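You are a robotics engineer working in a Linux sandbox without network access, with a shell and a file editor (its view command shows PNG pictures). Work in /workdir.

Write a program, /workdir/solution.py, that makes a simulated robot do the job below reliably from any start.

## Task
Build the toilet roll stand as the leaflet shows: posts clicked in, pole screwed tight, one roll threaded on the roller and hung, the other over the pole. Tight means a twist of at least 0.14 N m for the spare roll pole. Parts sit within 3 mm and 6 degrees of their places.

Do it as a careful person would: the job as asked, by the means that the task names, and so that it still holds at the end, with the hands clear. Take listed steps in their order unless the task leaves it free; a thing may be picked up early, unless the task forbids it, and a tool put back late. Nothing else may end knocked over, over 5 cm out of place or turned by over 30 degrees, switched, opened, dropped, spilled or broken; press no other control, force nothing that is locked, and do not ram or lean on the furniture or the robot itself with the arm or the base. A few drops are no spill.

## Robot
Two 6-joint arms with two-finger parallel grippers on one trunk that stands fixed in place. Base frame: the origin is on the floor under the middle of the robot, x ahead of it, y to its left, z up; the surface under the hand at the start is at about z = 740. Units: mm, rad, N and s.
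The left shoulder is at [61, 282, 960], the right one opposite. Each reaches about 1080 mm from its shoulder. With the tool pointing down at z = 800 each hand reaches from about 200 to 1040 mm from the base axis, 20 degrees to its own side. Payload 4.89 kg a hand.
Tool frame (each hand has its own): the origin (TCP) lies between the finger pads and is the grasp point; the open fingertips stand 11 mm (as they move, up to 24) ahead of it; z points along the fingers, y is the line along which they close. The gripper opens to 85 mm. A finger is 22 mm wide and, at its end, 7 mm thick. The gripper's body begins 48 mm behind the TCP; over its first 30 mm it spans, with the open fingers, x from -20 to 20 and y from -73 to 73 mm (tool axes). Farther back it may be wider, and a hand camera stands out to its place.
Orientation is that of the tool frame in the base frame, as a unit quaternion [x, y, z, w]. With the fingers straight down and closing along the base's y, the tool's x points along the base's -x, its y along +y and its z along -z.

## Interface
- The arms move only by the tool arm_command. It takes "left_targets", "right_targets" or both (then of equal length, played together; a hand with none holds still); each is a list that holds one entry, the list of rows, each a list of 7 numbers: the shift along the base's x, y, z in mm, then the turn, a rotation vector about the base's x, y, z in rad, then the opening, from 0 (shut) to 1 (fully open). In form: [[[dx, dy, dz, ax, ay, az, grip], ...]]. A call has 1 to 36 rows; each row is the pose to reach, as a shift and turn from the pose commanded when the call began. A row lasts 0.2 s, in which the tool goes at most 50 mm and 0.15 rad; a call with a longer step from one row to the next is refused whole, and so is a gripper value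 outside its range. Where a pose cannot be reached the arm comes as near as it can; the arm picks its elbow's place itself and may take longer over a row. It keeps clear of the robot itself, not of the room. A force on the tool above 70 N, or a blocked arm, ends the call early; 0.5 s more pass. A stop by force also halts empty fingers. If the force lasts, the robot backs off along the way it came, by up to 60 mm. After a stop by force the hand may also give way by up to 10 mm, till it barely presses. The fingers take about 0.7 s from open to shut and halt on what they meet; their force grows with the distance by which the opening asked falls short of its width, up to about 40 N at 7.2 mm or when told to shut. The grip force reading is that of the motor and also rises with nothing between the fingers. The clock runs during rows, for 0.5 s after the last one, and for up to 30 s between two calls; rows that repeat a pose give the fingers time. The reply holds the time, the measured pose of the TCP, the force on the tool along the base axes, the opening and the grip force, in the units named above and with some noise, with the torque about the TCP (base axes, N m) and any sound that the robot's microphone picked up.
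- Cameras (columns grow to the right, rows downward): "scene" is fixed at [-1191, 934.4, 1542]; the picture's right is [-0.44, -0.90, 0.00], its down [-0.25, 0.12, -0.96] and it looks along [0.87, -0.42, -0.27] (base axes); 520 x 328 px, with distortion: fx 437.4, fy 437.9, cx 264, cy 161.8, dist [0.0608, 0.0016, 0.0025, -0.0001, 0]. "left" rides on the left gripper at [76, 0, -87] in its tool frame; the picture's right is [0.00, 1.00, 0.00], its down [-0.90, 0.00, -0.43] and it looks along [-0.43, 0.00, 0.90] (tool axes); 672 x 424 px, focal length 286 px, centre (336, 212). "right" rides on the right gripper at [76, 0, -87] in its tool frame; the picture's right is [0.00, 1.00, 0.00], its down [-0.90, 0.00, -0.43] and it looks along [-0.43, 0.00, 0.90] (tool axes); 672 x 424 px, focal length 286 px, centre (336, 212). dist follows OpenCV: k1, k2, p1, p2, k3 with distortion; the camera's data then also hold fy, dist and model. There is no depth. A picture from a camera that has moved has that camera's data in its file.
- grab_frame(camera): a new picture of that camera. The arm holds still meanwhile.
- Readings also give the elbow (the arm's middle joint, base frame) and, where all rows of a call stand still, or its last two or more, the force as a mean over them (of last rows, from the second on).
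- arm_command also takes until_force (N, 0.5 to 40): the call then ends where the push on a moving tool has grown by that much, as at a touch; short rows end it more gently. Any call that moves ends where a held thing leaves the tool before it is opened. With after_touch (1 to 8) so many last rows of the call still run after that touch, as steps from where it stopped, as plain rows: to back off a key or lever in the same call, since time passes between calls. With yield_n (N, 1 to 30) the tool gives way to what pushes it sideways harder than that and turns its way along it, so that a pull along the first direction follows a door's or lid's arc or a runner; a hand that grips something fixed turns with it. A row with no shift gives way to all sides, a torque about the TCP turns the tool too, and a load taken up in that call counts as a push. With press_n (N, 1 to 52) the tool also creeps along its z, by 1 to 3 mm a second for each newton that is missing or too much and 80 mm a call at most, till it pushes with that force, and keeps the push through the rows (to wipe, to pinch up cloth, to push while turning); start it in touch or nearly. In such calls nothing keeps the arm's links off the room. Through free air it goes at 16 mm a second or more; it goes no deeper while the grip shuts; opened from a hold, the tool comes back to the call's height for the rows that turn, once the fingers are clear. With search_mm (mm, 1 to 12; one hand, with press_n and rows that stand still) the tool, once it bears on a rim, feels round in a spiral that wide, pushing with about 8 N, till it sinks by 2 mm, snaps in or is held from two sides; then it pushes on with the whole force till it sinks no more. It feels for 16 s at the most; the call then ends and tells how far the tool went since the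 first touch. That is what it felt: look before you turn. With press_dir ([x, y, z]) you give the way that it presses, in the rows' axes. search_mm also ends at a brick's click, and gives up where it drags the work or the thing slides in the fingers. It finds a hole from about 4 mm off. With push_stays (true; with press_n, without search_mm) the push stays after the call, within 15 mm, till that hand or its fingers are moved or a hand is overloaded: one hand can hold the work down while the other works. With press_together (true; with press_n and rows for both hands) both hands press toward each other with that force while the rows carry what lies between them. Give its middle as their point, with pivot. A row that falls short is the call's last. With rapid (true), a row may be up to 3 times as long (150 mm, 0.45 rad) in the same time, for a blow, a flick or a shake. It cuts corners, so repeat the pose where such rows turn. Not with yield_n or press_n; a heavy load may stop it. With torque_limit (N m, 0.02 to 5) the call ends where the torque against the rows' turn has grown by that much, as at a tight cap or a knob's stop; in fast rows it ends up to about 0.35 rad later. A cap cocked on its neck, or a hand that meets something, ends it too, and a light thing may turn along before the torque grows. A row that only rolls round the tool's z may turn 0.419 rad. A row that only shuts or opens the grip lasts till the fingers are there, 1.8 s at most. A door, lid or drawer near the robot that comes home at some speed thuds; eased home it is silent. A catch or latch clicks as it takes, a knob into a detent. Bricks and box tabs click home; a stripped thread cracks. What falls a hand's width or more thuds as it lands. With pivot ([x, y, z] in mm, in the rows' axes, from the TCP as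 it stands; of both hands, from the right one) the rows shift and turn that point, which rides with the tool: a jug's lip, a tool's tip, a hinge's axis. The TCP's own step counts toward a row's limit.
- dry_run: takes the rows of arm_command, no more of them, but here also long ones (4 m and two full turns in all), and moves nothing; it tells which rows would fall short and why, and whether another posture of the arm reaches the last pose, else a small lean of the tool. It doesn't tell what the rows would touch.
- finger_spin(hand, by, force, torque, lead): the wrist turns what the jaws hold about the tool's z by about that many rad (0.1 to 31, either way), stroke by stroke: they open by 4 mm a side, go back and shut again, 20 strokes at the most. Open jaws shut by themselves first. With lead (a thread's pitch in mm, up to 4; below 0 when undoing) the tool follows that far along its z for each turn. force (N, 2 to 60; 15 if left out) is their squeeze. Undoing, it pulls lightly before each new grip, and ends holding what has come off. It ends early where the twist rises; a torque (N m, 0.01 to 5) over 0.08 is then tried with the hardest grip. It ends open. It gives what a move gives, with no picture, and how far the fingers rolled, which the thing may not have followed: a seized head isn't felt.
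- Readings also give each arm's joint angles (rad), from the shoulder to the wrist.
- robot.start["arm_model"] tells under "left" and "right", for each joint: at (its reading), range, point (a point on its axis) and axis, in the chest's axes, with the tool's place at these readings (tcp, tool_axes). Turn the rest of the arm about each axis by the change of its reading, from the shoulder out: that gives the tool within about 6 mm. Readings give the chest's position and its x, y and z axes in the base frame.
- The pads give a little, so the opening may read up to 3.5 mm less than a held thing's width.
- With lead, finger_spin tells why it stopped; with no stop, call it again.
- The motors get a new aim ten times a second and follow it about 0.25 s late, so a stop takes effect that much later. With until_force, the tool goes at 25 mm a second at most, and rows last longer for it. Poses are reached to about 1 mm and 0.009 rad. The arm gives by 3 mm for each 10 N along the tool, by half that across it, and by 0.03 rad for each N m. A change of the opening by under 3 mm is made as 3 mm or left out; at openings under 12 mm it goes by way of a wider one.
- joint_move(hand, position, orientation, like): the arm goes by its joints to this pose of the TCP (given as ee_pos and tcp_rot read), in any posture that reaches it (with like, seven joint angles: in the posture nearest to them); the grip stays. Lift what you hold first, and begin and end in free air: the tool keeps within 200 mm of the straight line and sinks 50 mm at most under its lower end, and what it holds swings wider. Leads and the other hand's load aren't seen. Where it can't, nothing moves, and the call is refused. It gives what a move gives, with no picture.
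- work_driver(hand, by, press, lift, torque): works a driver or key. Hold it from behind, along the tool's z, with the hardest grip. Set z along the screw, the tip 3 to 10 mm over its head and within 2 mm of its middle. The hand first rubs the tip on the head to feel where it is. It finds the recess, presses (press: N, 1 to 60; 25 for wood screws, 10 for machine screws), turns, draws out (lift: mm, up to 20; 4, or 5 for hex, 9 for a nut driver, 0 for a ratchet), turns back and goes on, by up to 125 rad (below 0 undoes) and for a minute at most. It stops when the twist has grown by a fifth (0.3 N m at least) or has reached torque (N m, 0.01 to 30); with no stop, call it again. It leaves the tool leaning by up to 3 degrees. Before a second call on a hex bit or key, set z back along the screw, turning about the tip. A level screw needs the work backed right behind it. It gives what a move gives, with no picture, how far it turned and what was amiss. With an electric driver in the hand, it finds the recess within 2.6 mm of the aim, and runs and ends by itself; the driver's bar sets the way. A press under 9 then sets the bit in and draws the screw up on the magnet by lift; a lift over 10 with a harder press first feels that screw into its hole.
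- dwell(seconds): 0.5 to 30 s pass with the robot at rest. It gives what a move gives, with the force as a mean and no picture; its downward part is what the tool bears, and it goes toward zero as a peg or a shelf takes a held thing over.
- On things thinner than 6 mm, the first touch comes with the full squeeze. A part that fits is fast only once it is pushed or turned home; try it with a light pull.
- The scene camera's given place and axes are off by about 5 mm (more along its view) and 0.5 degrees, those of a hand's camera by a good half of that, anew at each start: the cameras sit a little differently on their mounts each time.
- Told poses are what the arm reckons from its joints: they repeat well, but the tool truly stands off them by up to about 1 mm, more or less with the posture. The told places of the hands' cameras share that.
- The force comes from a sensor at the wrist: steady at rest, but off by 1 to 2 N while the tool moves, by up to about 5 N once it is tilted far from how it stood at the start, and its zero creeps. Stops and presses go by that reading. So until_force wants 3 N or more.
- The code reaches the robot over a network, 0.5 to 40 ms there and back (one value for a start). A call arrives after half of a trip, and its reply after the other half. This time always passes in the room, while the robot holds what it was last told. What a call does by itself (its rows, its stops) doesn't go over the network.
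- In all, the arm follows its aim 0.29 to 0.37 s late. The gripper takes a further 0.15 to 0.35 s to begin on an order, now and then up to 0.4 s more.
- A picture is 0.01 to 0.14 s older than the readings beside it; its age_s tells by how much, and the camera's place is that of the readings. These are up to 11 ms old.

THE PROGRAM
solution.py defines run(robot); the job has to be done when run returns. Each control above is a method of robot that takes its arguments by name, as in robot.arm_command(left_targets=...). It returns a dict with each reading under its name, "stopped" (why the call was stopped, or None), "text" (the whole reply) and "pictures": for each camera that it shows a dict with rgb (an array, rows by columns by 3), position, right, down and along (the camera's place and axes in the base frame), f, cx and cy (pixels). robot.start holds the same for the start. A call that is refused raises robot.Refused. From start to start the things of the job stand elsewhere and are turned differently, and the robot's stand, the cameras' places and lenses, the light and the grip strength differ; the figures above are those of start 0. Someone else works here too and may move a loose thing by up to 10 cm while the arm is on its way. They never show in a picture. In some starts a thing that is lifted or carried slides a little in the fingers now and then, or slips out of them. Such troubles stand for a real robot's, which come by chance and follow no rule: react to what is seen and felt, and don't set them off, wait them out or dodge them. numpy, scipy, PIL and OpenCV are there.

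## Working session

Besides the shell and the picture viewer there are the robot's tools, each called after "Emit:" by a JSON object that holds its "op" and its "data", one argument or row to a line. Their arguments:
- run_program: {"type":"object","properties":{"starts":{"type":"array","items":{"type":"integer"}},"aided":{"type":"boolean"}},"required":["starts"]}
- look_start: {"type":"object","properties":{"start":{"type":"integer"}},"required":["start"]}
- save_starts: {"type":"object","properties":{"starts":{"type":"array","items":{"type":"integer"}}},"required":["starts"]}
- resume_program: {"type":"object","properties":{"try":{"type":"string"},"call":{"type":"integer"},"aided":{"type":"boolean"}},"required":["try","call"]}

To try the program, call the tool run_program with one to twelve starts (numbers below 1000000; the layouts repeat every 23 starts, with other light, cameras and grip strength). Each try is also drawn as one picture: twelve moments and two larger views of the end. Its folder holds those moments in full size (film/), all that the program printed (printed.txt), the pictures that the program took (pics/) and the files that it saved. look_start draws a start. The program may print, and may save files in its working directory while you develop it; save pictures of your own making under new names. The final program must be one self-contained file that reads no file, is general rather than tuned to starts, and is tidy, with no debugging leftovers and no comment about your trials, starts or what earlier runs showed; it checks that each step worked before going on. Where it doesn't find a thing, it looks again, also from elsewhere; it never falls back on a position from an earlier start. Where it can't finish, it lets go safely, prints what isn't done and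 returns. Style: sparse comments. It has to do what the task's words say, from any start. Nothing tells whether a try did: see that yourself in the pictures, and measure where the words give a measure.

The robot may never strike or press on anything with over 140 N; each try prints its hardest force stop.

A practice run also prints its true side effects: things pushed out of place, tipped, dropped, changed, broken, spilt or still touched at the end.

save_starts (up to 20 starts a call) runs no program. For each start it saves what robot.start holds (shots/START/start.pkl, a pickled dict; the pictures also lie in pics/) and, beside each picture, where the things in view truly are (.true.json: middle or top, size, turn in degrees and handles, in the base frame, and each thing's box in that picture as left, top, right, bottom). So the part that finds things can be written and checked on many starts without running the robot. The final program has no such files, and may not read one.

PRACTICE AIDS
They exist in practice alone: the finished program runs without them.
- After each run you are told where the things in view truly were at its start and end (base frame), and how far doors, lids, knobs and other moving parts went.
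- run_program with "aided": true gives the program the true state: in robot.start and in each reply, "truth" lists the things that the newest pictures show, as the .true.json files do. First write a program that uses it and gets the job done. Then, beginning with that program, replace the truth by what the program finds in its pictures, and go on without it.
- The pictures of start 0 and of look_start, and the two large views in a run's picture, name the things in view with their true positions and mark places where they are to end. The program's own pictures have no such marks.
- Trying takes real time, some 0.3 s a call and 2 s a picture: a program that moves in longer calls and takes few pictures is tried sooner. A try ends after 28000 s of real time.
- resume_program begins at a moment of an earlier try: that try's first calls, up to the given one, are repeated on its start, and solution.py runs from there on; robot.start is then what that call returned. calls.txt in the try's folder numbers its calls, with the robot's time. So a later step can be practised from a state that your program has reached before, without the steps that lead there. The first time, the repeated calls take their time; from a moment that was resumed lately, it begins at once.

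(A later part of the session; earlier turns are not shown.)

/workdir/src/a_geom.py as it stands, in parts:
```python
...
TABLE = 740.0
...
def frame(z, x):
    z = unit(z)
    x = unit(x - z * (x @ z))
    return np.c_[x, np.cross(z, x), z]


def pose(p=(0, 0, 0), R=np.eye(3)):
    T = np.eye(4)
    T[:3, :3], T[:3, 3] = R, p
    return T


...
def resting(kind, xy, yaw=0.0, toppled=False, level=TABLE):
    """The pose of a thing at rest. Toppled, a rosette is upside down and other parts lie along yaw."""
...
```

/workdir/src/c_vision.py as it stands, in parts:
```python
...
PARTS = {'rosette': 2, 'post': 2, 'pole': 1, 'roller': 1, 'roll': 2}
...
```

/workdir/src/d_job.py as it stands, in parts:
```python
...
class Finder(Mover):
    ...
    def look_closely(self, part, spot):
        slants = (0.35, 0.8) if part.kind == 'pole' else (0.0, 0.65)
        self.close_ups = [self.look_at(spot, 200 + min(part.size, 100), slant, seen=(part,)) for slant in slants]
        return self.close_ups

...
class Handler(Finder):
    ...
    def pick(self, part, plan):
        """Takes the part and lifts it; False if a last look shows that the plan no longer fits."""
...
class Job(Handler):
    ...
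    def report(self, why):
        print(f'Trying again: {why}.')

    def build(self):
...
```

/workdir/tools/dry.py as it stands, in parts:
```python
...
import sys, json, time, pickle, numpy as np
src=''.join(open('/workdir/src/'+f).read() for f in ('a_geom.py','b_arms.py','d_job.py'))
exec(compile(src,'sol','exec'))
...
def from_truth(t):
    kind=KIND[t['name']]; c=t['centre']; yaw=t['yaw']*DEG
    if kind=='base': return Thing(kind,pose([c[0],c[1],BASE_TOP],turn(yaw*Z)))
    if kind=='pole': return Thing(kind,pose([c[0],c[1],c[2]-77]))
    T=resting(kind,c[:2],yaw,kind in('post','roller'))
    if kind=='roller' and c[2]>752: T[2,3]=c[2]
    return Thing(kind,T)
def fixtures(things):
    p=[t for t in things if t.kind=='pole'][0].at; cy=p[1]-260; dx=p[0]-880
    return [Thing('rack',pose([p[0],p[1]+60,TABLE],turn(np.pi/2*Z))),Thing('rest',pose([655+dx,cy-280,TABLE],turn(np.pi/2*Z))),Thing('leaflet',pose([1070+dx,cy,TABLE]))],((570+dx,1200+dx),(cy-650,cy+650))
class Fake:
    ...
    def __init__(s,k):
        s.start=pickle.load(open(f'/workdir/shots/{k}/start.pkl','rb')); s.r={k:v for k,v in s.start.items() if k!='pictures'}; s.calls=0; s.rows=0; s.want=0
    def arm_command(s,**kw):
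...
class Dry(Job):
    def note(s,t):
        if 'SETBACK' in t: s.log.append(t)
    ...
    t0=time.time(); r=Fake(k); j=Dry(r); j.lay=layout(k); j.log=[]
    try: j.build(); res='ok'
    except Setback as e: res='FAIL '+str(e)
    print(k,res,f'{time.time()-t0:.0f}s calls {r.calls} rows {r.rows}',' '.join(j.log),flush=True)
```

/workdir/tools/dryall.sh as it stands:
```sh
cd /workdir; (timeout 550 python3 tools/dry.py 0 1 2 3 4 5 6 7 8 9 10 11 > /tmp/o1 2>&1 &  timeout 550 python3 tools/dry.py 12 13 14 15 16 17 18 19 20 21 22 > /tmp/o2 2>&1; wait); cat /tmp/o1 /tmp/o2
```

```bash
        opening = opening or self.hold.width + 14
        self.hold = None
        self.arms.fingers(hand, opening)
        self.move(hand, backed(self.arms.tool(hand), RETREAT), 12.0)

    def tool_for(self, part, T):
        return T @ np.linalg.inv(self.hold.parts[part])

    def lower(self, part, goal, free, force=4.0, beyond=4.0):
        """Lowers the held part from `free` above the goal till it touches; returns how far above the goal it is."""
        hand, tool = self.hold.hand, self.tool_for(part, goal)
        self.move(hand, shifted(tool, free * Z), 8.0)
        self.move(hand, shifted(tool, -beyond * Z), 1.5, until_force=force)
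        return part.at[2] - goal[2, 3]

    def put_down(self, part, goal):
        self.go(self.hold.hand, shifted(self.tool_for(part, goal), LIFT * Z))
        self.lower(part, goal, LIFT - 5, beyond=15.0)
        self.let_go(self.hold.hand)
        part.T, part.leaning = goal, False

    def free_places(self, part, toppled):
        """Resting poses on the bare table, the handiest first."""
        (x0, x1), (y0, y1) = self.table
        model = Thing(part.kind, resting(part.kind, (0, 0), 0, toppled))
        reach = np.linalg.norm(model.surface[:, :2], axis=1).max()
        edge = reach + (60 if model.lying and part.kind == 'roll' else 20)
        spots = grid((x0 + edge, x1 - edge), (y0 + edge, y1 - edge), TABLE + 8, 30).reshape(-1, 3)
        room = distance_to(spots, self.others(part), 200) - reach
        radius = np.min([np.linalg.norm((spots - shoulder(hand))[:, :2], axis=1) for hand in SIDE], axis=0)
        order = np.argsort(np.linalg.norm(spots - part.at, axis=1) / 4 + abs(radius - 730) / 2 - np.minimum(room, 70) * 2)
        taken = []
        for spot in spots[order][room[order] > 12]:
            if all(np.linalg.norm(spot - other) > 55 for other in taken):
                taken.append(spot)
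                yield [resting(part.kind, spot[:2], yaw, toppled) for yaw in np.arange(12 if model.lying else 1) * np.pi / 6]

    def plan_staging(self, part, rate, toppled):
        """A move of the part to a free place for which `rate` has a plan."""
        grips, others = moving_grips(part), self.others(part)
        for places in itertools.islice(self.free_places(part, toppled), 20):
            plans = [(rate(Thing(part.kind, T)), T) for T in places]
            best = None
            for onward, T in sorted((pair for pair in plans if pair[0]), key=lambda pair: pair[0].cost)[:4]:
                plan = plan_move(part, grips, set_downs(part, T), LIFT, others)
                if plan and (not best or plan.cost + onward.cost < best.cost):
                    best = plan._replace(cost=plan.cost + onward.cost)
            if best:
                return best
        return None

    def stage(self, part, rate, toppled):
        """Sets the part down where `rate` has a plan for it, or else clears a neighbour out of the way."""
        plan = self.plan_staging(part, rate, toppled)
        if not plan:
            near = [thing for thing in self.others(part) if thing.kind in PARTS and not thing.fitted
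                    and np.linalg.norm(thing.at - part.at) < 260]
            for neighbour in sorted(near, key=lambda thing: np.linalg.norm(thing.at - part.at)):
                def away(moved):
                    return np.linalg.norm(moved.at - part.at) > 280 and ANY

                if self.plan_staging(neighbour, away, neighbour.lying):
                    self.inspect(neighbour)
                    part, plan = neighbour, self.plan_staging(neighbour, away, neighbour.lying)
                    break
        if not plan:
            raise Setback(f'there is no way to take the {part.kind}')
        if self.pick(part, plan):
            self.put_down(part, plan.goal)

    def fetch(self, parts, planner):
        """Takes one of the parts in a grip for which the planner has a goal; returns the part and its plan."""
        def direct(part):
            askew = part.leaning or part.middle[2] > TABLE + 14
            return None if askew and part.kind in ('post', 'roller') else planner(part, self.others(part))

        def ease(part):
            plan = direct(part)
            return not part.lost, plan.cost if plan else 100 + part.at[0]

        part = min(parts, key=ease)
        for _ in range(6):
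            self.inspect(part)
            plan = direct(part)
            if not plan:
                self.stage(part, lambda moved: planner(moved, self.others(part)), part.lying and part.kind != 'roll')
            elif self.pick(part, plan):
                return part, plan
        raise Setback(f'the {part.kind} could not be taken')

    def clear_hands(self):
        """Puts back what is held, and draws the hands away from the work."""
        if self.hold:
            hand, _, parts, origin = self.hold
            self.shift(hand, 15 * Z, 5.0)
            part = next(iter(parts))
            self.put_down(part, origin @ parts[part])
        for hand in SIDE:
            if self.arms.tool(hand)[2, 3] < 1000:
                self.arms.fingers(hand, max(self.arms.width(hand) + 12, 36))
                for _ in range(2):
                    if not self.arms.move(hand, backed(self.arms.tool(hand), 40), 8.0):
                        break

    def recover(self):
        self.clear_hands()
        strays = [part for part in self.things if part.lost]
        for part in strays:
            part.T = propped(Thing(part.kind, part.T), []).T
        for part in sorted(strays, key=lambda part: -part.size):
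            self.inspect(part)


# ---------------------------------------------------------------- the job

SPARE_RELEASE = POLE_HEIGHT + 3 + 14 - ROLL_HALF
BALL_GRIP = 147.0
SHALLOW = ((0, 14), (22, 14))
ROLLER_RELEASE, ROLL_SHORT = 20.0, 8.0
RINGS = [0 * X] + [radius * way for radius, count in ((1.8, 6), (3.8, 10)) for way in around(count)]


def seat(base, kind, x=0.0):
    """Where a part belongs on the base."""
    middle = sum(SOCKETS) / 2
    return base @ {'rosette': pose([x, 0, 0]), 'post': pose([x, 0, POST_SEAT]), 'pole': pose([STUD, 0, 0]),
                   'roller': pose([middle, 0, ROLLER_SEAT], frame(X, Z)),
                   'hung': pose([middle, 0, ROLLER_SEAT + BARREL - CORE], frame(X, Z)),
                   'spare': pose([STUD, 0, ROLL_HALF])}[kind]


def within_reach(base):
    """Whether the arms can do every step with the base at this pose."""
    standing = Thing('pole', pose())
    steps = [('rosette', rosette_grips()[::6], seat(base, 'rosette', x), 35) for x in SOCKETS]
    steps += [('post', post_grips(), seat(base, 'post', x), 35) for x in SOCKETS]
    steps += [('pole', pole_grips(standing)[:1], seat(base, 'pole'), 30),
              ('roller', roller_grips(), seat(base, 'roller'), 90),
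              ('roll', roll_grips(SHALLOW)[::5], shifted(seat(base, 'pole'), SPARE_RELEASE * Z), 95)]
    for kind, grips, goal, rise in steps:
        places = (alike(kind, goal)[:, None] @ np.array([grip.G for grip in grips])).reshape(-1, 4, 4)
        places = places[(abs(places[:, 2, 1]) < 0.12) & (places[:, 2, 2] < -0.3)]
        if not any((np.minimum(posture(hand, places)[0], posture(hand, shifted(places, rise * Z))[0]) > 0.12).any()
                   for hand in SIDE):
            return False
    return True


class Job(Handler):
    def hover(self, part, goal, rise):
        """Brings the held part over its goal on the base; returns the goal as a look from there gives it."""
        relative = np.linalg.inv(self.base.T) @ goal
        self.go(self.hold.hand, shifted(self.tool_for(part, goal), rise * Z))
        if not self.refit(self.base, [self.look(self.hold.hand)], 2.5):
            self.base.lost = True
            raise Setback('the base is not where it was')
        return self.base.T @ relative

    def release(self, part, T, opening=None):
        """Lets the part go at its place, and makes sure that it stays there."""
        hand = self.hold.hand
        self.let_go(hand, opening)
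        part.T = T
        if not self.refit(part, [self.look(hand)], 3) and not self.refit(part, self.look_closely(part, part.middle), 3):
            part.lost = True
            raise Setback(f'the {part.kind} did not stay in its place')
        part.T, part.fitted, part.leaning = T, True, False

    def bring_base_near(self):
        base = self.base
        for _ in range(5):
            if within_reach(base.T):
                return
            ways = [sign * base.T[:3, k] for k in (0, 1) for sign in (1, -1)]
            pulls = [(distance + 8, way) for distance in range(5, 160, 5) for way in ways if way[0] < 0.3]
            distance, way = next(((d, w) for d, w in pulls if within_reach(shifted(base.T, (d - 8) * w))), (0, X))
            if not distance:
                break
            path = [Thing('base', shifted(base.T, d * way)) for d in spaced(0, distance, 30)]

            def room(thing):
                return distance_to(thing.surface, path).min()

            blocking = [thing for thing in self.things if thing.kind in PARTS and room(thing) < 4]
            if blocking:
                self.inspect(blocking[0])
                self.stage(blocking[0], lambda moved: room(moved) > 30 and ANY, blocking[0].lying)
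            else:
                self.drag_base(way, distance)
        raise Setback('the base is out of reach')

    def drag_base(self, way, distance):
        base, options = self.base, []
        for x, tilt, k, sense, ahead in itertools.product(SOCKETS, (0, 20, 35), (0, 1), (1, -1), (False, True)):
            toward, width = sense * base.T[:3, k], (20, 16)[k]
            corner = to_world(base.T, np.array([[x, 0, 3.0]]))[0] - lead(tilt * DEG, 12) * toward
            tool = leaning(corner, Z, toward, tilt * DEG, width, ahead)
            poses = np.array([tool, backed(tool, STAND_OFF), shifted(tool, distance * way)])
            for hand in SIDE:
                cost = strain(posture(hand, poses)[0].min()) + tilt * DEG + 2 * abs(toward @ way) + (x < -50) * 3
                if np.isfinite(cost) and clearance(hand, poses, 40, self.others(base)).min() > 5:
                    options.append((cost, hand, width, np.linalg.inv(base.T) @ tool))
        if not options:
            raise Setback('there is no way to take hold of the base')
        _, hand, width, G = min(options, key=lambda option: option[0])
        self.go(hand, backed(base.T @ G, STAND_OFF), 40)
        if self.refit(base, [self.look(hand)], 2.5):
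            self.move(hand, backed(base.T @ G, 30))
            self.move(hand, base.T @ G, 4.0, until_force=5)
            if abs(self.arms.fingers(hand, 0) - width) < 4:
                self.arms.shift(hand, distance * way, 5.0, until_force=35)
                base.T = shifted(base.T, (self.arms.tool(hand) - base.T @ G)[:3, 3] * [1, 1, 0])
            self.let_go(hand, 40)
        self.inspect(base)

    def fit_rosette(self, x):
        part, plan = self.fetch(self.loose('rosette'), lambda part, others: plan_move(
            part, rosette_grips(), alike('rosette', seat(self.base.T, 'rosette', x)), 35, others))
        goal = self.hover(part, plan.goal, 35)
        for offset in RINGS:
            if self.lower(part, shifted(goal, offset), SOCKET_TOP + 5) < 3.5:
                return self.release(part, goal)
            self.shift(plan.hand, 5 * Z, 5.0)
        raise Setback('the rosette does not go over its socket')

    def set_post(self, x):
        part, plan = self.fetch(self.loose('post'), lambda part, others: plan_move(
            part, post_grips(), alike('post', seat(self.base.T, 'post', x)), 35, others))
        goal = self.hover(part, plan.goal, 35)
        self.arms.heard = ''
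        for offset in ((0, 0), (2.2, 0), (-2.2, 0), (0, 1.8), (0, -1.8), (4.4, 0), (-4.4, 0)):
            aim = shifted(goal, goal[:3, :2] @ offset)
            if self.lower(part, aim, 22, force=8) > 6:
                self.wiggle(part)
            if part.at[2] - goal[2, 3] < 6:
                return self.release(part, goal, 38)
            self.shift(plan.hand, 6 * Z, 6.0)
        raise Setback('the post does not enter its socket')

    def wiggle(self, part):
        """Turns the held part to and fro about the vertical under a light push, so that its peg finds the slot."""
        hand, tool = self.hold.hand, self.arms.tool(self.hold.hand)
        angles = np.interp(np.arange(1, 25), (0, 6, 18, 24), (0, 10, -10, 0)) * DEG
        self.arms.play(hand, np.array([turned(tool, a * Z, part.at) for a in angles]), press_n=5, press_dir=[0, 0, -1])
        self.track()

    def click_post(self, x):
        """Presses on both prongs with the fingertips till the snap is heard."""
        if 'snap' in self.arms.heard:
            return
        top, options = shifted(seat(self.base.T, 'post', x), 51 * Z), []
        for tilt, sense, ahead in itertools.product(np.array([0, 15, 30, 42]) * DEG, (1, -1), (False, True)):
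            way = sense * top[:3, 0]
            tool = leaning(top[:3, 3] - (0 if tilt else 11) * way, Z, way, tilt, 13, ahead)
            poses = np.array([shifted(tool, d * Z) for d in (5, 25)])
            for hand in SIDE:
                cost = strain(posture(hand, poses)[0].min()) + 2 * tilt + 0.3 * ahead
                if np.isfinite(cost) and clearance(hand, poses, 13, self.things).min() > 3:
                    options.append((cost, hand, tool))
        if not options:
            raise Setback('there is no way to press on the post')
        _, hand, tool = min(options, key=lambda option: option[0])
        self.go(hand, shifted(tool, 25 * Z), 13)
        self.move(hand, shifted(tool, -5 * Z), 2.0, until_force=5)
        for force in (20, 30, 40, 52):
            self.arms.stay(hand, 8, press_n=force, press_dir=[0, 0, -1])
            if 'snap' in self.arms.heard:
                break
        self.shift(hand, 45 * Z, 8.0)
        if 'snap' not in self.arms.heard:
            raise Setback('the post did not click')

    def set_pole(self):
        part, plan = self.fetch(self.loose('pole'), lambda part, others: plan_move(
            part, pole_grips(part), alike('pole', seat(self.base.T, 'pole')), 30, others))
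        goal = self.hover(part, plan.goal, 30)
        for offset in RINGS:
            height = self.lower(part, shifted(goal, offset), STUD_TOP + 6)
            if height < 9:
                self.arms.fingers(plan.hand, self.hold.width + 6)
                return self.release(part, shifted(goal, 5 * Z), 50)
            self.shift(plan.hand, 5 * Z, 5.0)
        raise Setback('the pole does not go onto its stud')

    def screw_pole(self):
        pole = self.all('pole')[0]
        hand = min(SIDE, key=lambda hand: np.linalg.norm(pole.at - shoulder(hand)))
        tool = pose(pole.at + BALL_GRIP * Z, frame(-Z, shoulder(hand) - pole.at))
        self.go(hand, backed(tool, 40), 60)
        self.move(hand, tool, 4.0, until_force=5)
        tight = False
        for _ in range(5):
            self.arms.call('finger_spin', hand=hand, by=12.5, force=30, torque=0.25, lead=1.25)
            tight = 'rose to the torque' in self.arms.reading['text']
            if tight:
                break
        self.arms.asked[hand] = 0
        self.let_go(hand, 50)
        if not tight:
            raise Setback('the pole does not tighten')
        pole.T = seat(self.base.T, 'pole')

    def threading(self, hand, grip, roll, others):
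        """The cost and the tool's poses before and after the roller has gone through the lying roll; or None."""
        options = []
        for sense in (1, -1):
            end = pose(roll.at + 3 * Z, frame(sense * roll.axis, Z)) @ grip.G
            inward = unit((roll.at - end[:3, 3]) * [1, 1, 0])
            end = shifted(end, -ROLL_SHORT * inward)
            poses = np.array([shifted(end, -d * inward) for d in (0, 45, 90, 135)] + [shifted(end, 35 * Z)])
            load = to_world(np.linalg.inv(grip.G), SKINS['roller'])
            cost = strain(posture(hand, poses)[0].min())
            if np.isfinite(cost) and clearance(hand, poses, grip.width, others, load).min() > 8:
                options.append((cost, poses[3], end))
        return min(options, key=lambda option: option[0], default=None)

    def lay_roll(self, roller, goals):
        """Lays a roll on its side where a hand that can hang the roller can also thread it."""
        grip = roller_grips()[0]
        hands = [hand for hand in SIDE if (posture(hand, shifted(goals[[0, 24]] @ grip.G, 70 * Z))[0] > 0.05).any()]
        roll = min(self.loose('roll'), key=lambda roll: (not roll.lying, roll.at[0]))

        def threadable(moved):
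            ways = [self.threading(hand, grip, moved, self.others(roll, roller)) for hand in hands]
            return min((ANY._replace(cost=way[0]) for way in ways if way), key=lambda plan: plan.cost, default=None)

        for _ in range(5):
            self.inspect(roll)
            if roll.lying and not roll.leaning and threadable(roll):
                return roll
            self.stage(roll, threadable, True)
        raise Setback('no roll could be laid on its side')

    def hang_roll(self):
        roller = self.all('roller')[0]
        goals = alike('roller', shifted(seat(self.base.T, 'roller'), ROLLER_RELEASE * Z))
        roll = self.lay_roll(roller, goals)
        _, plan = self.fetch([roller], lambda part, others: plan_move(
            part, roller_grips(), goals, 70, [thing for thing in others],
            extra=lambda hand, grip: self.threading(hand, grip, roll, self.others(roll, roller))))
        hand = plan.hand
        _, before, end = self.threading(hand, plan.grip, roll, self.others(roll))
        self.go(hand, before)
        self.move(hand, end, 5.0, until_force=5)
        self.hold.parts[roll] = np.linalg.inv(shifted(self.arms.tool(hand), 6 * Z)) @ roll.T
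        self.shift(hand, 35 * Z, 5.0)
        if not self.refit(roll, [self.look(hand)], 5):
            del self.hold.parts[roll]
            roll.lost = True
            raise Setback('the roll is not on the roller')
        inward = unit((plan.goal[:3, 3] - self.tool_for(roller, plan.goal)[:3, 3]) * [1, 1, 0])
        goal = shifted(self.hover(roller, shifted(plan.goal, -ROLL_SHORT * inward), 68), ROLL_SHORT * inward)
        self.move(hand, shifted(self.tool_for(roller, goal), 9 * Z - ROLL_SHORT * inward), 3.0, until_force=4)
        for offset in (0, -2.5, 2.5, -5):
            if self.lower(roller, shifted(goal, offset * inward), 9, force=3, beyond=0) < 2.6:
                break
            self.shift(hand, 5 * Z, 5.0)
        else:
            raise Setback('the roller does not go between the forks')
        self.let_go(hand, 36)
        roller.T, roll.T = seat(self.base.T, 'roller'), shifted(seat(self.base.T, 'hung'), ROLL_SHORT * inward)
        if not self.refit(roll, self.look_closely(roll, roll.at), 6):
            roll.lost = roller.lost = True
            raise Setback('the roll does not hang in the forks')
        roller.fitted = roll.fitted = True

    def fit_spare(self):
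        pole = self.all('pole')[0]
        goals = alike('roll', shifted(seat(self.base.T, 'pole'), SPARE_RELEASE * Z))
        roll, plan = self.fetch(self.loose('roll'), lambda part, others: plan_move(
            part, roll_grips(SHALLOW), goals, 95, [thing for thing in others if thing is not pole]))
        goal = self.hover(roll, plan.goal, 95)
        for offset in RINGS[:7]:
            self.move(plan.hand, shifted(self.tool_for(roll, goal), 95 * Z + 3 * offset), 8.0)
            self.move(plan.hand, shifted(self.tool_for(roll, goal), 3 * offset), 4.0, until_force=4)
            if roll.at[2] < goal[2, 3] + 20:
                break
            self.shift(plan.hand, 8 * Z, 8.0)
        else:
            raise Setback('the spare roll does not go over the pole')
        self.let_go(plan.hand)
        roll.T = seat(self.base.T, 'spare')
        if not self.refit(roll, self.look_closely(roll, roll.at), 11):
            roll.lost = True
            raise Setback('the spare roll did not stay over the pole')
        roll.fitted = True

    def centre(self, kind):
        roll = min(self.all('roll'), key=lambda roll: np.linalg.norm(roll.at - seat(self.base.T, kind)[:3, 3]))
        for attempt in range(6):
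            views = self.look_closely(roll, roll.at)
            if not (self.refit(self.base, views, 2.5) and self.refit(roll, views, 9)):
                raise Setback(f'the {kind} roll is not at its place')
            miss = (seat(self.base.T, kind)[:3, 3] - roll.at) * [1, 1, 0]
            if kind == 'hung':
                miss = self.base.T[:3, 0] * (miss @ self.base.T[:3, 0])
            if np.linalg.norm(miss) < 1.4 + 0.15 * attempt:
                return
            self.nudge(roll, miss)
        raise Setback(f'the {kind} roll is not in the middle')

    def nudge(self, roll, miss):
        """Pushes the roll by `miss` with the side of the shut fingers."""
        way = unit(miss)
        target, points = Thing('roll', shifted(roll.T, miss)), hand_balls(0)[0]
        options = []
        for tilt, sense, ahead in itertools.product((0, 12, 24, 34), (1, -1), (False, True)):
            height = BASE_TOP + (111 if roll.lying else 62 - 1.2 * tilt if sense > 0 else 62 + tilt)
            tool = leaning([*(target.at - 100 * way)[:2], height], Z, sense * way, tilt * DEG, 0, ahead)
            fingers = to_world(tool, np.vstack([spaced(points[i], points[i] - 40 * Z, 1.0) for i in (0, 20)]))
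            for _ in range(12):
                advance = target.distance(fingers).min()
                tool, fingers = shifted(tool, advance * way), fingers + advance * way
            start = shifted(tool, -(np.linalg.norm(miss) + 7) * way)
            poses = np.array([tool, start, backed(start, 45)])
            for hand in SIDE:
                cost = strain(posture(hand, poses)[0].min()) + tilt * DEG * (1 if sense > 0 else 3)
                if (np.isfinite(cost) and clearance(hand, poses, 0, self.others(roll)).min() > 3
                        and clearance(hand, poses[1:], 0, [roll]).min() > 3):
                    options.append((cost, hand, poses))
        if not options:
            raise Setback('there is no way to push the roll')
        _, hand, (tool, start, above) = min(options, key=lambda option: option[0])
        self.go(hand, above, 0)
        self.move(hand, start, 4.0, until_force=5)
        self.move(hand, tool, 1.0, until_force=6)
        roll.T = target.T
        self.move(hand, start, 5.0)
        self.move(hand, above, 12.0)

    def steps(self):
        yield 'finding the parts', self.survey
        yield 'drawing the base within reach', self.bring_base_near
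        sockets = sorted(SOCKETS, key=lambda x: -seat(self.base.T, 'post', x)[0, 3])
        for x in sockets:
            yield 'a rosette', functools.partial(self.fit_rosette, x)
        for x in sockets:
            yield 'a post', functools.partial(self.set_post, x)
            yield 'clicking a post in', functools.partial(self.click_post, x)
        yield 'the pole', self.set_pole
        yield 'tightening the pole', self.screw_pole
        yield 'the hung roll', self.hang_roll
        yield 'centring the hung roll', functools.partial(self.centre, 'hung')
        yield 'the spare roll', self.fit_spare
        yield 'centring the spare roll', functools.partial(self.centre, 'spare')

    def persist(self, step):
        """Tries a step till it works; returns the last setback if it doesn't."""
        setback = None
        for _ in range(7):
            try:
                if setback:
                    self.recover()
                step()
                return None
            except Setback as why:
                setback = why
                self.report(why)
        return setback

    def report(self, why):
        print(f'Trying again: {why}.')

    def build(self):
        for name, step in self.steps():
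            setback = self.persist(step)
            if setback:
                print(f'Not done: {name} and all that follows, as {setback}.')
                self.persist(self.clear_hands)
                break
        else:
            print('The stand is built.')
        for hand in SIDE:
            self.persist(lambda: self.go(hand, parked(hand)))


def run(robot):
    Job(robot).build()
EOF
python - <<'EOF'
p='/workdir/src/c_vision.py'; s=open(p).read()
s=s.replace("""MATERIAL = {""","""SURE = {'base': 0.4, 'rosette': 0.38, 'post': 0.38, 'pole': 0.36, 'roller': 0.28, 'roll': 0.35}
MATERIAL = {""")
s+='''

def apart(thing, others):
    """Whether the thing has a place of its own, and is not one of the others seen anew."""
    return (distance_to(thing.surface, others).min() > -9
            and all(np.linalg.norm(thing.middle - other.middle) > 25 for other in others if other.kind == thing.kind))
'''
open(p,'w').write(s)
p='/workdir/src/a_geom.py'; s=open(p).read()
s=s.replace('''def tool_grip_point(''','''def moving_grips(part):
    if part.kind == 'rosette':
        return rosette_grips(part.toppled)
    if part.kind == 'roll':
        return roll_grips()
    return rod_grips(part) if part.lying else pole_grips(part)


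def set_downs(part, T):
    """The poses to let a part go in so that it ends at T. An upturned rosette is stood on its edge to fall flat."""
    if part.kind == 'rosette' and part.toppled:
        tipped = [turned(T, 58 * DEG * np.cross(Z, way), T[:3, 3] + 27 * way) for way in around(24)]
        return np.vstack([alike('rosette', T) for T in tipped])
    return alike(part.kind, T)


def tool_grip_point(''')
s=s.replace('''def rosette_grips():
    return [''','''def rosette_grips(upturned=False):
    if upturned:
        return [Grip(leaning(13 * Z - 2 * way, -Z, way, tilt * DEG, 54, True), 54, 72, 0)
                for tilt in (56, 62, 67) for way in around(24)]
    return [''')
open(p,'w').write(s)
EOF
cat > src/dev.py <<'EOF'


import pickle, traceback
np.set_printoptions(precision=1, suppress=True, linewidth=170)
KIND={'stand base':'base','post rosette':'rosette','cradle post':'post','spare roll pole':'pole','stand roller':'roller','fresh toilet roll':'roll'}
DROP=0
class Dev(Job):
    count=0; tag=''; truth=[]; part=None; fuse=None; drops=0
    def note(s,t):
        with open('log.txt','a') as f: print(f"{s.arms.reading['time_s']:6.1f}",t,file=f)
    def report(s,why):
        s.note(f'SETBACK {why}'); print(f"{s.arms.reading['time_s']:.0f}",str(why)[:50])
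    def look(s,hand):
        s.arms.stay(hand); s.track()
        r=s.arms.robot.grab_frame(camera=hand); p=r['pictures'][hand]; s.truth=r.get('truth') or []; s.count+=1
        part=s.part if s.part in s.things else None
        pickle.dump(dict(p,tag=s.tag,hand=hand,truth=s.truth,tool=s.arms.tool(hand),width=s.arms.width(hand),things=[(t.kind,t.T,t.fitted) for t in s.things],
            cams={h:(c.mount,c.wood) for h,c in s.cameras.items()},table=s.table,
            part=s.things.index(part) if part else None,held=[s.things.index(t) for t in s.hold.parts] if s.hold else []),open(f'{s.count:03d}_{s.tag}_{part.kind if part else ""}.pkl','wb'))
        return View(p,s.arms.tool(hand),s.arms.width(hand),s.cameras[hand])
    def err(s,part):
        c=[t for t in s.truth if KIND.get(t['name'])==part.kind]
        if not c: return ''
        t=min(c,key=lambda t:np.linalg.norm(part.middle-t['centre'])); d=part.middle-t['centre']
        return f" err {d} yaw {t['yaw']} tilt {t['tilt']}"+(' BIGERR' if np.linalg.norm(d)>4 else '')
    def survey(s):
        s.tag='survey'; super().survey(); s.note(' '.join(f'{t.kind}{t.at}{t.support:.2f}' for t in s.things))
    def inspect(s,part):
        s.tag,s.part='inspect',part; old=part.middle; super().inspect(part)
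        s.note(f'inspect #{s.count} {part.kind} {part.middle} ax {part.axis[2]:.2f} lean {part.leaning} moved {np.linalg.norm(part.middle-old):.1f}'+s.err(part))
    def refit(s,thing,views,play):
        twin=Thing(thing.kind,thing.T); sup=fit(twin,views,[o for o in s.things if o is not thing],sliding(twin,play,0.1))
        old=thing.at; r=super().refit(thing,views,play)
        s.note(f'   refit #{s.count} {thing.kind} x{len(views)} {sup:.2f} by {twin.at-old}'+s.err(twin)+('' if r else ' NOTSEEN')); return r
    def track(s):
        st=s.arms.reading['stopped']
        if st and 'as much as was asked' not in st: s.note('STOP '+st)
        if 'reach' in s.arms.reading['text'] or 'heard' in s.arms.reading['text']: s.note([l for l in s.arms.reading['text'].split('\n') if 'reach' in l or 'heard' in l])
        super().track()
    def pick(s,part,plan):
        t=grip_pose(part.T,plan.grip); p=plan.goal@plan.grip.G; s.tag,s.part='confirm',part
        s.note(f"PICK {part.kind} {part.at} {plan.hand} tilt {np.degrees(np.arccos(min(1,-t[2,2]))):.0f}/{np.degrees(np.arccos(min(1,-p[2,2]))):.0f} tw {plan.grip.twist/DEG:.0f} -> {plan.goal[:3,3]}")
        r=super().pick(part,plan); s.tag='held'
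        if r: s.note(f'   width {s.hold.width} for {plan.grip.width:.1f}')
        if r and DROP:
            if not s.drops: s.rng=np.random.default_rng(int(abs(s.base.at[1])*10)); s.drops=1
            s.fuse=s.rng.uniform(1,9) if s.rng.random()<DROP and not getattr(part,'dropped',0) else None
        return r
    def move(s,hand,goal,step=30.0,**options):
        if s.hold and s.fuse is not None and not options.get('until_force'):
            poses=line(s.arms.tool(hand),goal,step,0.11,options.get('winding',0)); n=int(s.fuse/0.25)
            if len(poses)>n:
                s.fuse=None; s.arms.play(hand,poses[:n+1]); s.track(); part=next(iter(s.hold.parts)); part.dropped=1
                s.note(f'DROP {part.kind} at {part.middle}'); s.arms.fingers(hand,s.hold.width+25); s.arms.stay(hand,3)
                s.hold=s.hold._replace(width=999); s.track()
            s.fuse-=len(poses)*0.25+0.5
            s.fuse=max(s.fuse,0)
        return super().move(hand,goal,step,**options)
    def lower(s,part,*a,**k):
        s.fuse=None; r=super().lower(part,*a,**k); s.note(f'   lowered {part.kind} {r:.1f}'); return r
    def wiggle(s,part):
        z=part.at[2]; super().wiggle(part); s.note(f'   wiggled {part.at[2]-z:.1f}')
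    def nudge(s,roll,miss):
        s.note(f'NUDGE {miss}'); super().nudge(roll,miss)
    def persist(s,step):
        s.note(f'== {getattr(step,"func",step).__name__}'); return super().persist(step)

def run(robot):
    job=Dev(robot)
    try: job.build(); print(job.arms.reading['time_s'])
    except Exception: print(traceback.format_exc()[-600:])
EOF
cat > tools/mk.sh <<'EOF'
# mk.sh [dev [drop]] : builds solution.py
cd /workdir; cat src/a_geom.py src/b_arms.py src/c_vision.py src/d_job.py > solution.py
if [ "$1" = dev ]; then sed "s/^DROP=0/DROP=${2:-0}/" src/dev.py >> solution.py; fi
python -m pyflakes solution.py 2>/dev/null | head; python -c "import ast;ast.parse(open('solution.py').read())"
EOF
bash tools/mk.sh dev; wc solution.py
```

```text
 1749 10409 85542 solution.py
```

```bash
cd /workdir && python - <<'EOF'
p='tools/dry.py'; s=open(p).read()
s=s.replace("('a_geom.py','b_arms.py','d_job.py')","('a_geom.py','b_arms.py','c_vision.py','d_job.py')")
s=s.replace("pose([1070+dx,cy,TABLE])","resting('leaflet',(1070+dx,cy))")
i=s.index("    def note(s,t):"); j=s.index("    def pick(s")
s=s[:i]+"""    def report(s,t): s.log.append(f'SETBACK {t}')
    def survey(s):
        s.things=[from_truth(t) for t in s.lay]; f,s.table=fixtures(s.things); s.things+=f
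    def look(s,hand): return None
    def inspect(s,part):
        if part.kind in PARTS and part.lying: part.T=pose(part.at,frame(part.axis,Z))
        s.look_closely(part,part.middle)
    def confirm(s,part,hand): return True
    def refit(s,*a): return True
    def lower(s,part,goal,*a,**k):
        super().lower(part,goal,*a,**k); return 0
"""+s[j:]
s=s.replace("""    try: j.build(); res='ok'
    except Setback as e: res='FAIL '+str(e)""","    j.build(); res=''")
s=s.replace("s.r={k:v for k,v in s.start.items() if k!='pictures'}","s.r={k:v for k,v in s.start.items() if k!='pictures'}; s.r['stopped']=None")
open(p,'w').write(s)
EOF
cat tools/dryall.sh; export OMP_NUM_THREADS=1; time (python tools/dry.py 0 1 2 3 4 5 6 7 8 9 10 > v/d1.txt 2>&1 & python tools/dry.py 11 12 13 14 15 16 17 18 19 20 21 22 > v/d2.txt 2>&1; wait); cat v/d1.txt v/d2.txt | grep -v "is built" | sed 's/([0-9.]*)//g; s/rosette/ro/g; s/\. */ /g' | cut -c1-330
```

```text
cd /workdir; (timeout 550 python3 tools/dry.py 0 1 2 3 4 5 6 7 8 9 10 11 > /tmp/o1 2>&1 &  timeout 550 python3 tools/dry.py 12 13 14 15 16 17 18 19 20 21 22 > /tmp/o2 2>&1; wait); cat /tmp/o1 /tmp/o2
0  6s calls 272 rows 1932 ro:l38/38 ro:l0/0 post:l44/52 post:l25/25tw15>[792 432 ] post:l51/45 pole:l0/0 roll:r36/54>[ 825 -405 ] roller:r12/12 roll:r0/0
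1  6s calls 269 rows 1854 ro:l25/25 ro:l38/38 post:l51/45 post:l0/0>[732 292 ] post:l51/45 pole:l32/32 roll:r36/54>[ 795 -305 ] roller:r12/12 roll:r0/0
2  6s calls 272 rows 1894 ro:r25/25 ro:r50/50 post:l51/45 post:l0/0>[732 172 ] post:r44/52 pole:r32/32 roll:l36/54>[705 175 ] roller:r12/12 roll:r0/0
3  6s calls 265 rows 1898 ro:l38/38 ro:l38/38 post:l51/45 post:l44/52 pole:l0/0 roll:r36/54>[ 765 -515 ] roller:r25/25>[ 816 -284 ] roller:r12/12 roll:r22/22
4  6s calls 285 rows 1999 ro:l0/0 ro:l0/0 post:l0/0>[732 322 ] post:l51/45 post:l25/25tw-30>[732 322 ] post:r51/45 pole:l32/32 roll:r36/54>[ 825 -335 ] roller:r12/12 roll:r22/22
5  6s calls 264 rows 1943 ro:l38/38 ro:l25/25 post:l51/45 post:l52/52tw30>[792 532 ] post:l51/45 pole:l0/0 roll:r36/54>[ 825 -245 ] roller:r12/12 roll:r0/0
6  8s calls 302 rows 2116 DRAG 38 [-1 0 1 -0 ] ro:l25/25 ro:l38/38 post:l0/0>[732 132 ] post:r51/45 post:l0/0>[672 12 ] post:r51/45 pole:r45/45 roll:l36/54>[705 -75 ] roller:r12/12 roll:r0/0
7  6s calls 284 rows 1889 DRAG 28 [-1 -0 -0 ] ro:l0/0 ro:l0/0 post:r51/45 post:l40/40tw42>[792 432 ] post:l51/45 pole:l32/32 roll:r36/54>[ 795 -525 ] roller:r12/12 roll:r22/22
8  6s calls 286 rows 2014 ro:l0/0 ro:l25/25 post:l0/0>[732 412 ] post:l51/45 post:l0/0tw-15>[732 292 ] post:r51/45 pole:l0/0 roll:r36/54>[ 795 -485 ] roller:r12/12 roll:r22/22
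9  5s calls 249 rows 1743 ro:l25/25 ro:r38/38 post:l51/45 post:l44/52 pole:r32/32 roll:r36/54>[ 885 -595 ] roller:r12/12 roll:r22/22
10  5s calls 250 rows 1744 ro:l0/0 ro:l0/0 post:l51/45 post:r44/52 pole:l0/0 roll:r36/54>[ 705 -565 ] roller:r12/12 roll:r22/22
11  7s calls 283 rows 1979 ro:l0/0 ro:l0/0 post:l0/0>[732 202 ] post:l51/45 post:l40/40tw30>[732 202 ] post:r44/52 pole:l32/32 roll:r36/54>[ 825 -395 ] roller:r12/12 roll:r0/0
12  6s calls 247 rows 1677 DRAG 43 [-1 0 1 -0 ] ro:l25/25 ro:l0/0 post:r51/45 post:r51/45 pole:l45/45 roll:r36/54>[ 795 -515 ] roller:r12/12 roll:r22/22 NUDGEFAIL1
13  6s calls 285 rows 2044 ro:l25/25 ro:l0/0 post:r25/25>[732 252 ] post:l51/45 post:l52/52tw42>[792 432 ] post:l51/45 pole:l0/0 roll:r36/54>[ 885 -345 ] roller:r12/12 roll:r22/22
14  5s calls 282 rows 2018 ro:l25/25 ro:l38/38 post:r51/45 post:l0/0>[772 312 ] post:r59/37 pole:l45/45 roll:r36/54>[ 805 -585 ] roller:r12/12 roll:r48/48>[ 775 -555 ] roll:r22/22
15  6s calls 277 rows 1817 DRAG 33 [-1 -0 -0 ] ro:l0/0 ro:l25/25 post:l44/52 post:l0/0>[732 162 ] post:l51/45 pole:l32/32 roll:r36/54>[ 855 -255 ] roller:r12/12 roll:r22/22
16  6s calls 278 rows 2007 ro:l25/25 ro:r0/0 post:l0/0>[732 192 ] post:r51/45 post:l0/0>[762 372 ] post:r51/45 pole:l32/32 roll:r36/54>[ 795 -555 ] roller:r12/12 roll:r0/0
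17  9s calls 257 rows 1736 DRAG 98 [-1 -0 2 -0 ] ro:l0/0 ro:l0/0 post:l51/45 post:l51/45 pole:l0/0 roll:r36/54>[ 795 -425 ] roller:r12/12 roll:r22/22
18  6s calls 282 rows 1973 ro:l25/25 ro:r25/25 post:l0/0>[672 -18 ] post:r51/45 post:l25/25>[732 132 ] post:r51/45 pole:r45/45 roll:r36/54>[705 -75 ] roller:r12/12 roll:r0/0
19  6s calls 280 rows 1947 ro:r25/25 ro:l25/25 post:l0/0>[762 302 ] post:r51/45 post:r40/40>[732 122 ] post:l51/45 pole:l32/32 roll:r36/54>[ 825 -385 ] roller:r12/12 roll:r22/22
20  6s calls 269 rows 1985 ro:l38/38 ro:l25/25 post:l44/52 post:l52/52tw42>[782 302 ] post:l51/45 pole:l32/32 roll:l36/54>[755 185 ] roller:r12/12 roll:r0/0
21  14s calls 296 rows 2039 DRAG 48 [-0 9  0 3  0 ] ro:r0/0 ro:r0/0 post:l51/45 pole:l32/32>[694 44 ] post:l25/25>[732 172 ] post:r51/45 pole:r0/0 roll:r36/54>[ 765 -635 ] roller:r12/12 roll:r22/22
22  6s calls 295 rows 2067 ro:l0/0 ro:l0/0 post:l0/0>[732 352 ] post:l51/45 post:l25/25>[732 352 ] post:l59/37 pole:l0/0 roll:r36/54>[ 825 -275 ] roller:r0/0>[ 756 -524 ] roller:r12/12 roll:r0/0
real	1m23.732s
user	2m27.695s
sys	0m0.291s
```

Emit:
{"op": "run_program", "data": {
  "starts": [46,47,48,49,50,51],
  "aided": true
}}

```text
start 46: the program ran to its end; ended at 806 s after 389 calls; force stops 0; side effects: none; picture: runs/016_start46/film.png
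truly, at the start (base frame, mm): stand base middle [823.0, 8.0, 759.0], turned -177.0 degrees; post rosette middle [647.0, 145.0, 748.0], turned 154.0 degrees; post rosette middle [774.0, 226.0, 748.0], turned -152.0 degrees; stand roller middle [709.0, -207.0, 751.0], turned -62.0 degrees; fresh toilet roll middle [898.0, -418.0, 791.0], turned 166.0 degrees; fresh toilet roll middle [904.0, -606.0, 791.0], turned -78.0 degrees; cradle post middle [965.0, 223.0, 751.0], turned -100.0 degrees; cradle post middle [978.0, 366.0, 751.0], turned -133.0 degrees; spare roll pole middle [880.0, 160.0, 837.0], turned -90.0 degrees
truly, at the end (base frame, mm): stand base middle [822.0, 8.0, 759.0], turned -177.0 degrees; post rosette middle [960.0, 15.0, 768.0], turned 97.0 degrees; post rosette middle [825.0, 8.0, 768.0], turned 45.0 degrees; stand roller middle [891.0, 10.0, 850.0], turned 2.0 degrees; fresh toilet roll middle [893.0, 11.0, 841.0], turned 92.0 degrees; fresh toilet roll middle [723.0, 4.0, 811.0], turned 107.0 degrees; cradle post middle [824.0, 8.0, 813.0], turned -178.0 degrees; cradle post middle [960.0, 14.0, 813.0], turned -177.0 degrees; spare roll pole middle [722.0, 3.0, 837.0], turned 112.0 degrees
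The stand is built.
805.5

start 47: the program ran to its end; ended at 831 s after 411 calls; force stops 0; side effects: none; picture: runs/016_start47/film.png
truly, at the start (base frame, mm): stand base middle [787.0, -6.0, 759.0], turned -88.0 degrees; post rosette middle [999.0, 240.0, 748.0], turned -139.0 degrees; post rosette middle [940.0, 76.0, 748.0], turned -96.0 degrees; stand roller middle [658.0, -130.0, 751.0], turned 83.0 degrees; fresh toilet roll middle [793.0, -278.0, 791.0], turned 114.0 degrees; fresh toilet roll middle [949.0, -448.0, 791.0], turned 158.0 degrees; cradle post middle [752.0, 240.0, 751.0], turned 27.0 degrees; cradle post middle [625.0, 193.0, 751.0], turned -134.0 degrees; spare roll pole middle [880.0, 260.0, 837.0], turned -90.0 degrees
truly, at the end (base frame, mm): stand base middle [787.0, -6.0, 759.0], turned -88.0 degrees; post rosette middle [782.0, 132.0, 768.0], turned -152.0 degrees; post rosette middle [787.0, -3.0, 768.0], turned 26.0 degrees; stand roller middle [785.0, 64.0, 850.0], turned 92.0 degrees; fresh toilet roll middle [785.0, 64.0, 841.0], turned 2.0 degrees; fresh toilet roll middle [791.0, -106.0, 811.0], turned 88.0 degrees; cradle post middle [782.0, 132.0, 813.0], turned 92.0 degrees; cradle post middle [787.0, -4.0, 813.0], turned 91.0 degrees; spare roll pole middle [790.0, -106.0, 837.0], turned -175.0 degrees
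575 the fingers missed the roll
The stand is built.
830.7

start 48: the program ran to its end; ended at 798 s after 385 calls; force stops 0; side effects: none; picture: runs/016_start48/film.png
truly, at the start (base frame, mm): stand base middle [790.0, -150.0, 759.0], turned -90.0 degrees; post rosette middle [940.0, -23.0, 748.0], turned -102.0 degrees; post rosette middle [1019.0, 44.0, 748.0], turned 82.0 degrees; stand roller middle [779.0, -580.0, 751.0], turned -132.0 degrees; fresh toilet roll middle [628.0, -132.0, 791.0], turned -40.0 degrees; fresh toilet roll middle [901.0, -421.0, 791.0], turned 113.0 degrees; cradle post middle [643.0, 125.0, 751.0], turned 133.0 degrees; cradle post middle [771.0, 156.0, 751.0], turned -10.0 degrees; spare roll pole middle [880.0, 110.0, 837.0], turned -90.0 degrees
truly, at the end (base frame, mm): stand base middle [790.0, -150.0, 759.0], turned -90.0 degrees; post rosette middle [791.0, -13.0, 768.0], turned 168.0 degrees; post rosette middle [790.0, -148.0, 768.0], turned 79.0 degrees; fresh toilet roll middle [789.0, -79.0, 841.0], turned 180.0 degrees; fresh toilet roll middle [790.0, -250.0, 811.0], turned 25.0 degrees; cradle post middle [790.0, -12.0, 813.0], turned 90.0 degrees; cradle post middle [790.0, -148.0, 813.0], turned -90.0 degrees
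The stand is built.
798.3

start 49: the program ran to its end; ended at 1792 s after 956 calls; force stops 0; side effects: stand roll on the floor; picture: runs/016_start49/film.png
truly, at the start (base frame, mm): stand base middle [806.0, 27.0, 759.0], turned 141.0 degrees; post rosette middle [831.0, 464.0, 748.0], turned -129.0 degrees; post rosette middle [980.0, 256.0, 748.0], turned 57.0 degrees; stand roller middle [707.0, -281.0, 756.0], turned -30.0 degrees; fresh toilet roll middle [865.0, -252.0, 791.0], turned -12.0 degrees; fresh toilet roll middle [957.0, -444.0, 791.0], turned 128.0 degrees; cradle post middle [791.0, 282.0, 751.0], turned -80.0 degrees; cradle post middle [626.0, 315.0, 751.0], turned 160.0 degrees; spare roll pole middle [880.0, 260.0, 837.0], turned -90.0 degrees
truly, at the end (base frame, mm): stand base middle [806.0, 27.0, 759.0], turned 141.0 degrees; post rosette middle [913.0, -61.0, 768.0], turned 172.0 degrees; post rosette middle [807.0, 25.0, 768.0], turned 19.0 degrees; stand roller middle [708.0, -280.0, 756.0], turned -30.0 degrees; fresh toilet roll middle [953.0, -647.0, 51.0], turned 147.0 degrees; fresh toilet roll middle [957.0, -444.0, 791.0], turned 128.0 degrees; cradle post middle [913.0, -61.0, 813.0], turned 141.0 degrees; cradle post middle [808.0, 26.0, 813.0], turned 142.0 degrees; spare roll pole middle [729.0, 91.0, 837.0], turned 128.0 degrees
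127 the fingers missed the rosette
664 the roll is not on the roller
758 the roll is not on the roller
979 a roll is nowhere to be seen
1172 a roll is nowhere to be seen
1355 a roll is nowhere to be seen
1567 a roll is nowhere to be seen
1784 a roll is nowhere to be seen
Not done: the hung roll and all that follows, as a roll is nowhere to be seen.
1791.7

start 50: the program ran to its end; ended at 1129 s after 607 calls; force stops 0; side effects: none; picture: runs/016_start50/film.png
truly, at the start (base frame, mm): stand base middle [790.0, 0.0, 759.0], turned -90.0 degrees; post rosette middle [646.0, 208.0, 748.0], turned 73.0 degrees; post rosette middle [751.0, 375.0, 748.0], turned -115.0 degrees; stand roller middle [645.0, -97.0, 751.0], turned 116.0 degrees; fresh toilet roll middle [795.0, -277.0, 791.0], turned -85.0 degrees; fresh toilet roll middle [954.0, -124.0, 791.0], turned 4.0 degrees; cradle post middle [756.0, 280.0, 751.0], turned -26.0 degrees; cradle post middle [947.0, 58.0, 751.0], turned 60.0 degrees; spare roll pole middle [880.0, 260.0, 837.0], turned -90.0 degrees
truly, at the end (base frame, mm): stand base middle [789.0, -1.0, 759.0], turned -90.0 degrees; post rosette middle [790.0, 136.0, 768.0], turned -17.0 degrees; post rosette middle [790.0, 2.0, 768.0], turned 154.0 degrees; stand roller middle [790.0, 68.0, 850.0], turned -90.0 degrees; fresh toilet roll middle [791.0, 69.0, 841.0], turned 0.0 degrees; fresh toilet roll middle [789.0, -101.0, 811.0], turned -54.0 degrees; cradle post middle [790.0, 137.0, 813.0], turned 93.0 degrees; cradle post middle [789.0, 1.0, 813.0], turned -88.0 degrees; spare roll pole middle [789.0, -101.0, 837.0], turned -62.0 degrees
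233 the post slipped out of the fingers
541 the pole slipped out of the fingers
640 the pole slipped out of the fingers
The stand is built.
1128.8

start 51: the program ran to its end; ended at 2533 s after 1291 calls; force stops 0; side effects: none; picture: runs/016_start51/film.png
truly, at the start (base frame, mm): stand base middle [797.0, -8.0, 759.0], turned 164.0 degrees; post rosette middle [761.0, 303.0, 748.0], turned 178.0 degrees; post rosette middle [967.0, 235.0, 748.0], turned 91.0 degrees; stand roller middle [609.0, -266.0, 751.0], turned 98.0 degrees; fresh toilet roll middle [812.0, -248.0, 791.0], turned 81.0 degrees; fresh toilet roll middle [914.0, -404.0, 791.0], turned -33.0 degrees; cradle post middle [745.0, 190.0, 751.0], turned -90.0 degrees; cradle post middle [1054.0, 309.0, 751.0], turned 91.0 degrees; spare roll pole middle [880.0, 260.0, 837.0], turned -90.0 degrees
truly, at the end (base frame, mm): stand base middle [796.0, -7.0, 759.0], turned 163.0 degrees; post rosette middle [797.0, -7.0, 768.0], turned -88.0 degrees; stand roller middle [862.0, -27.0, 850.0], turned 163.0 degrees; fresh toilet roll middle [865.0, -27.0, 841.0], turned -107.0 degrees; fresh toilet roll middle [701.0, 22.0, 811.0], turned -154.0 degrees; cradle post middle [798.0, -8.0, 813.0], turned 163.0 degrees; spare roll pole middle [700.0, 21.0, 837.0], turned 120.0 degrees
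245 the rosette does not go over its socket
378 the rosette does not go over its socket
512 the rosette does not go over its socket
741 the post does not enter its socket
858 the post does not enter its socket
974 the post does not enter its socket
1092 the post does not enter its socket
1370 the post does not enter its socket
1490 the post does not enter its socket
1611 the post does not enter its socket
1731 the post does not enter its socket
1852 the post does not enter its socket
1973 the post does not enter its socket
The stand is built.
2532.8
```

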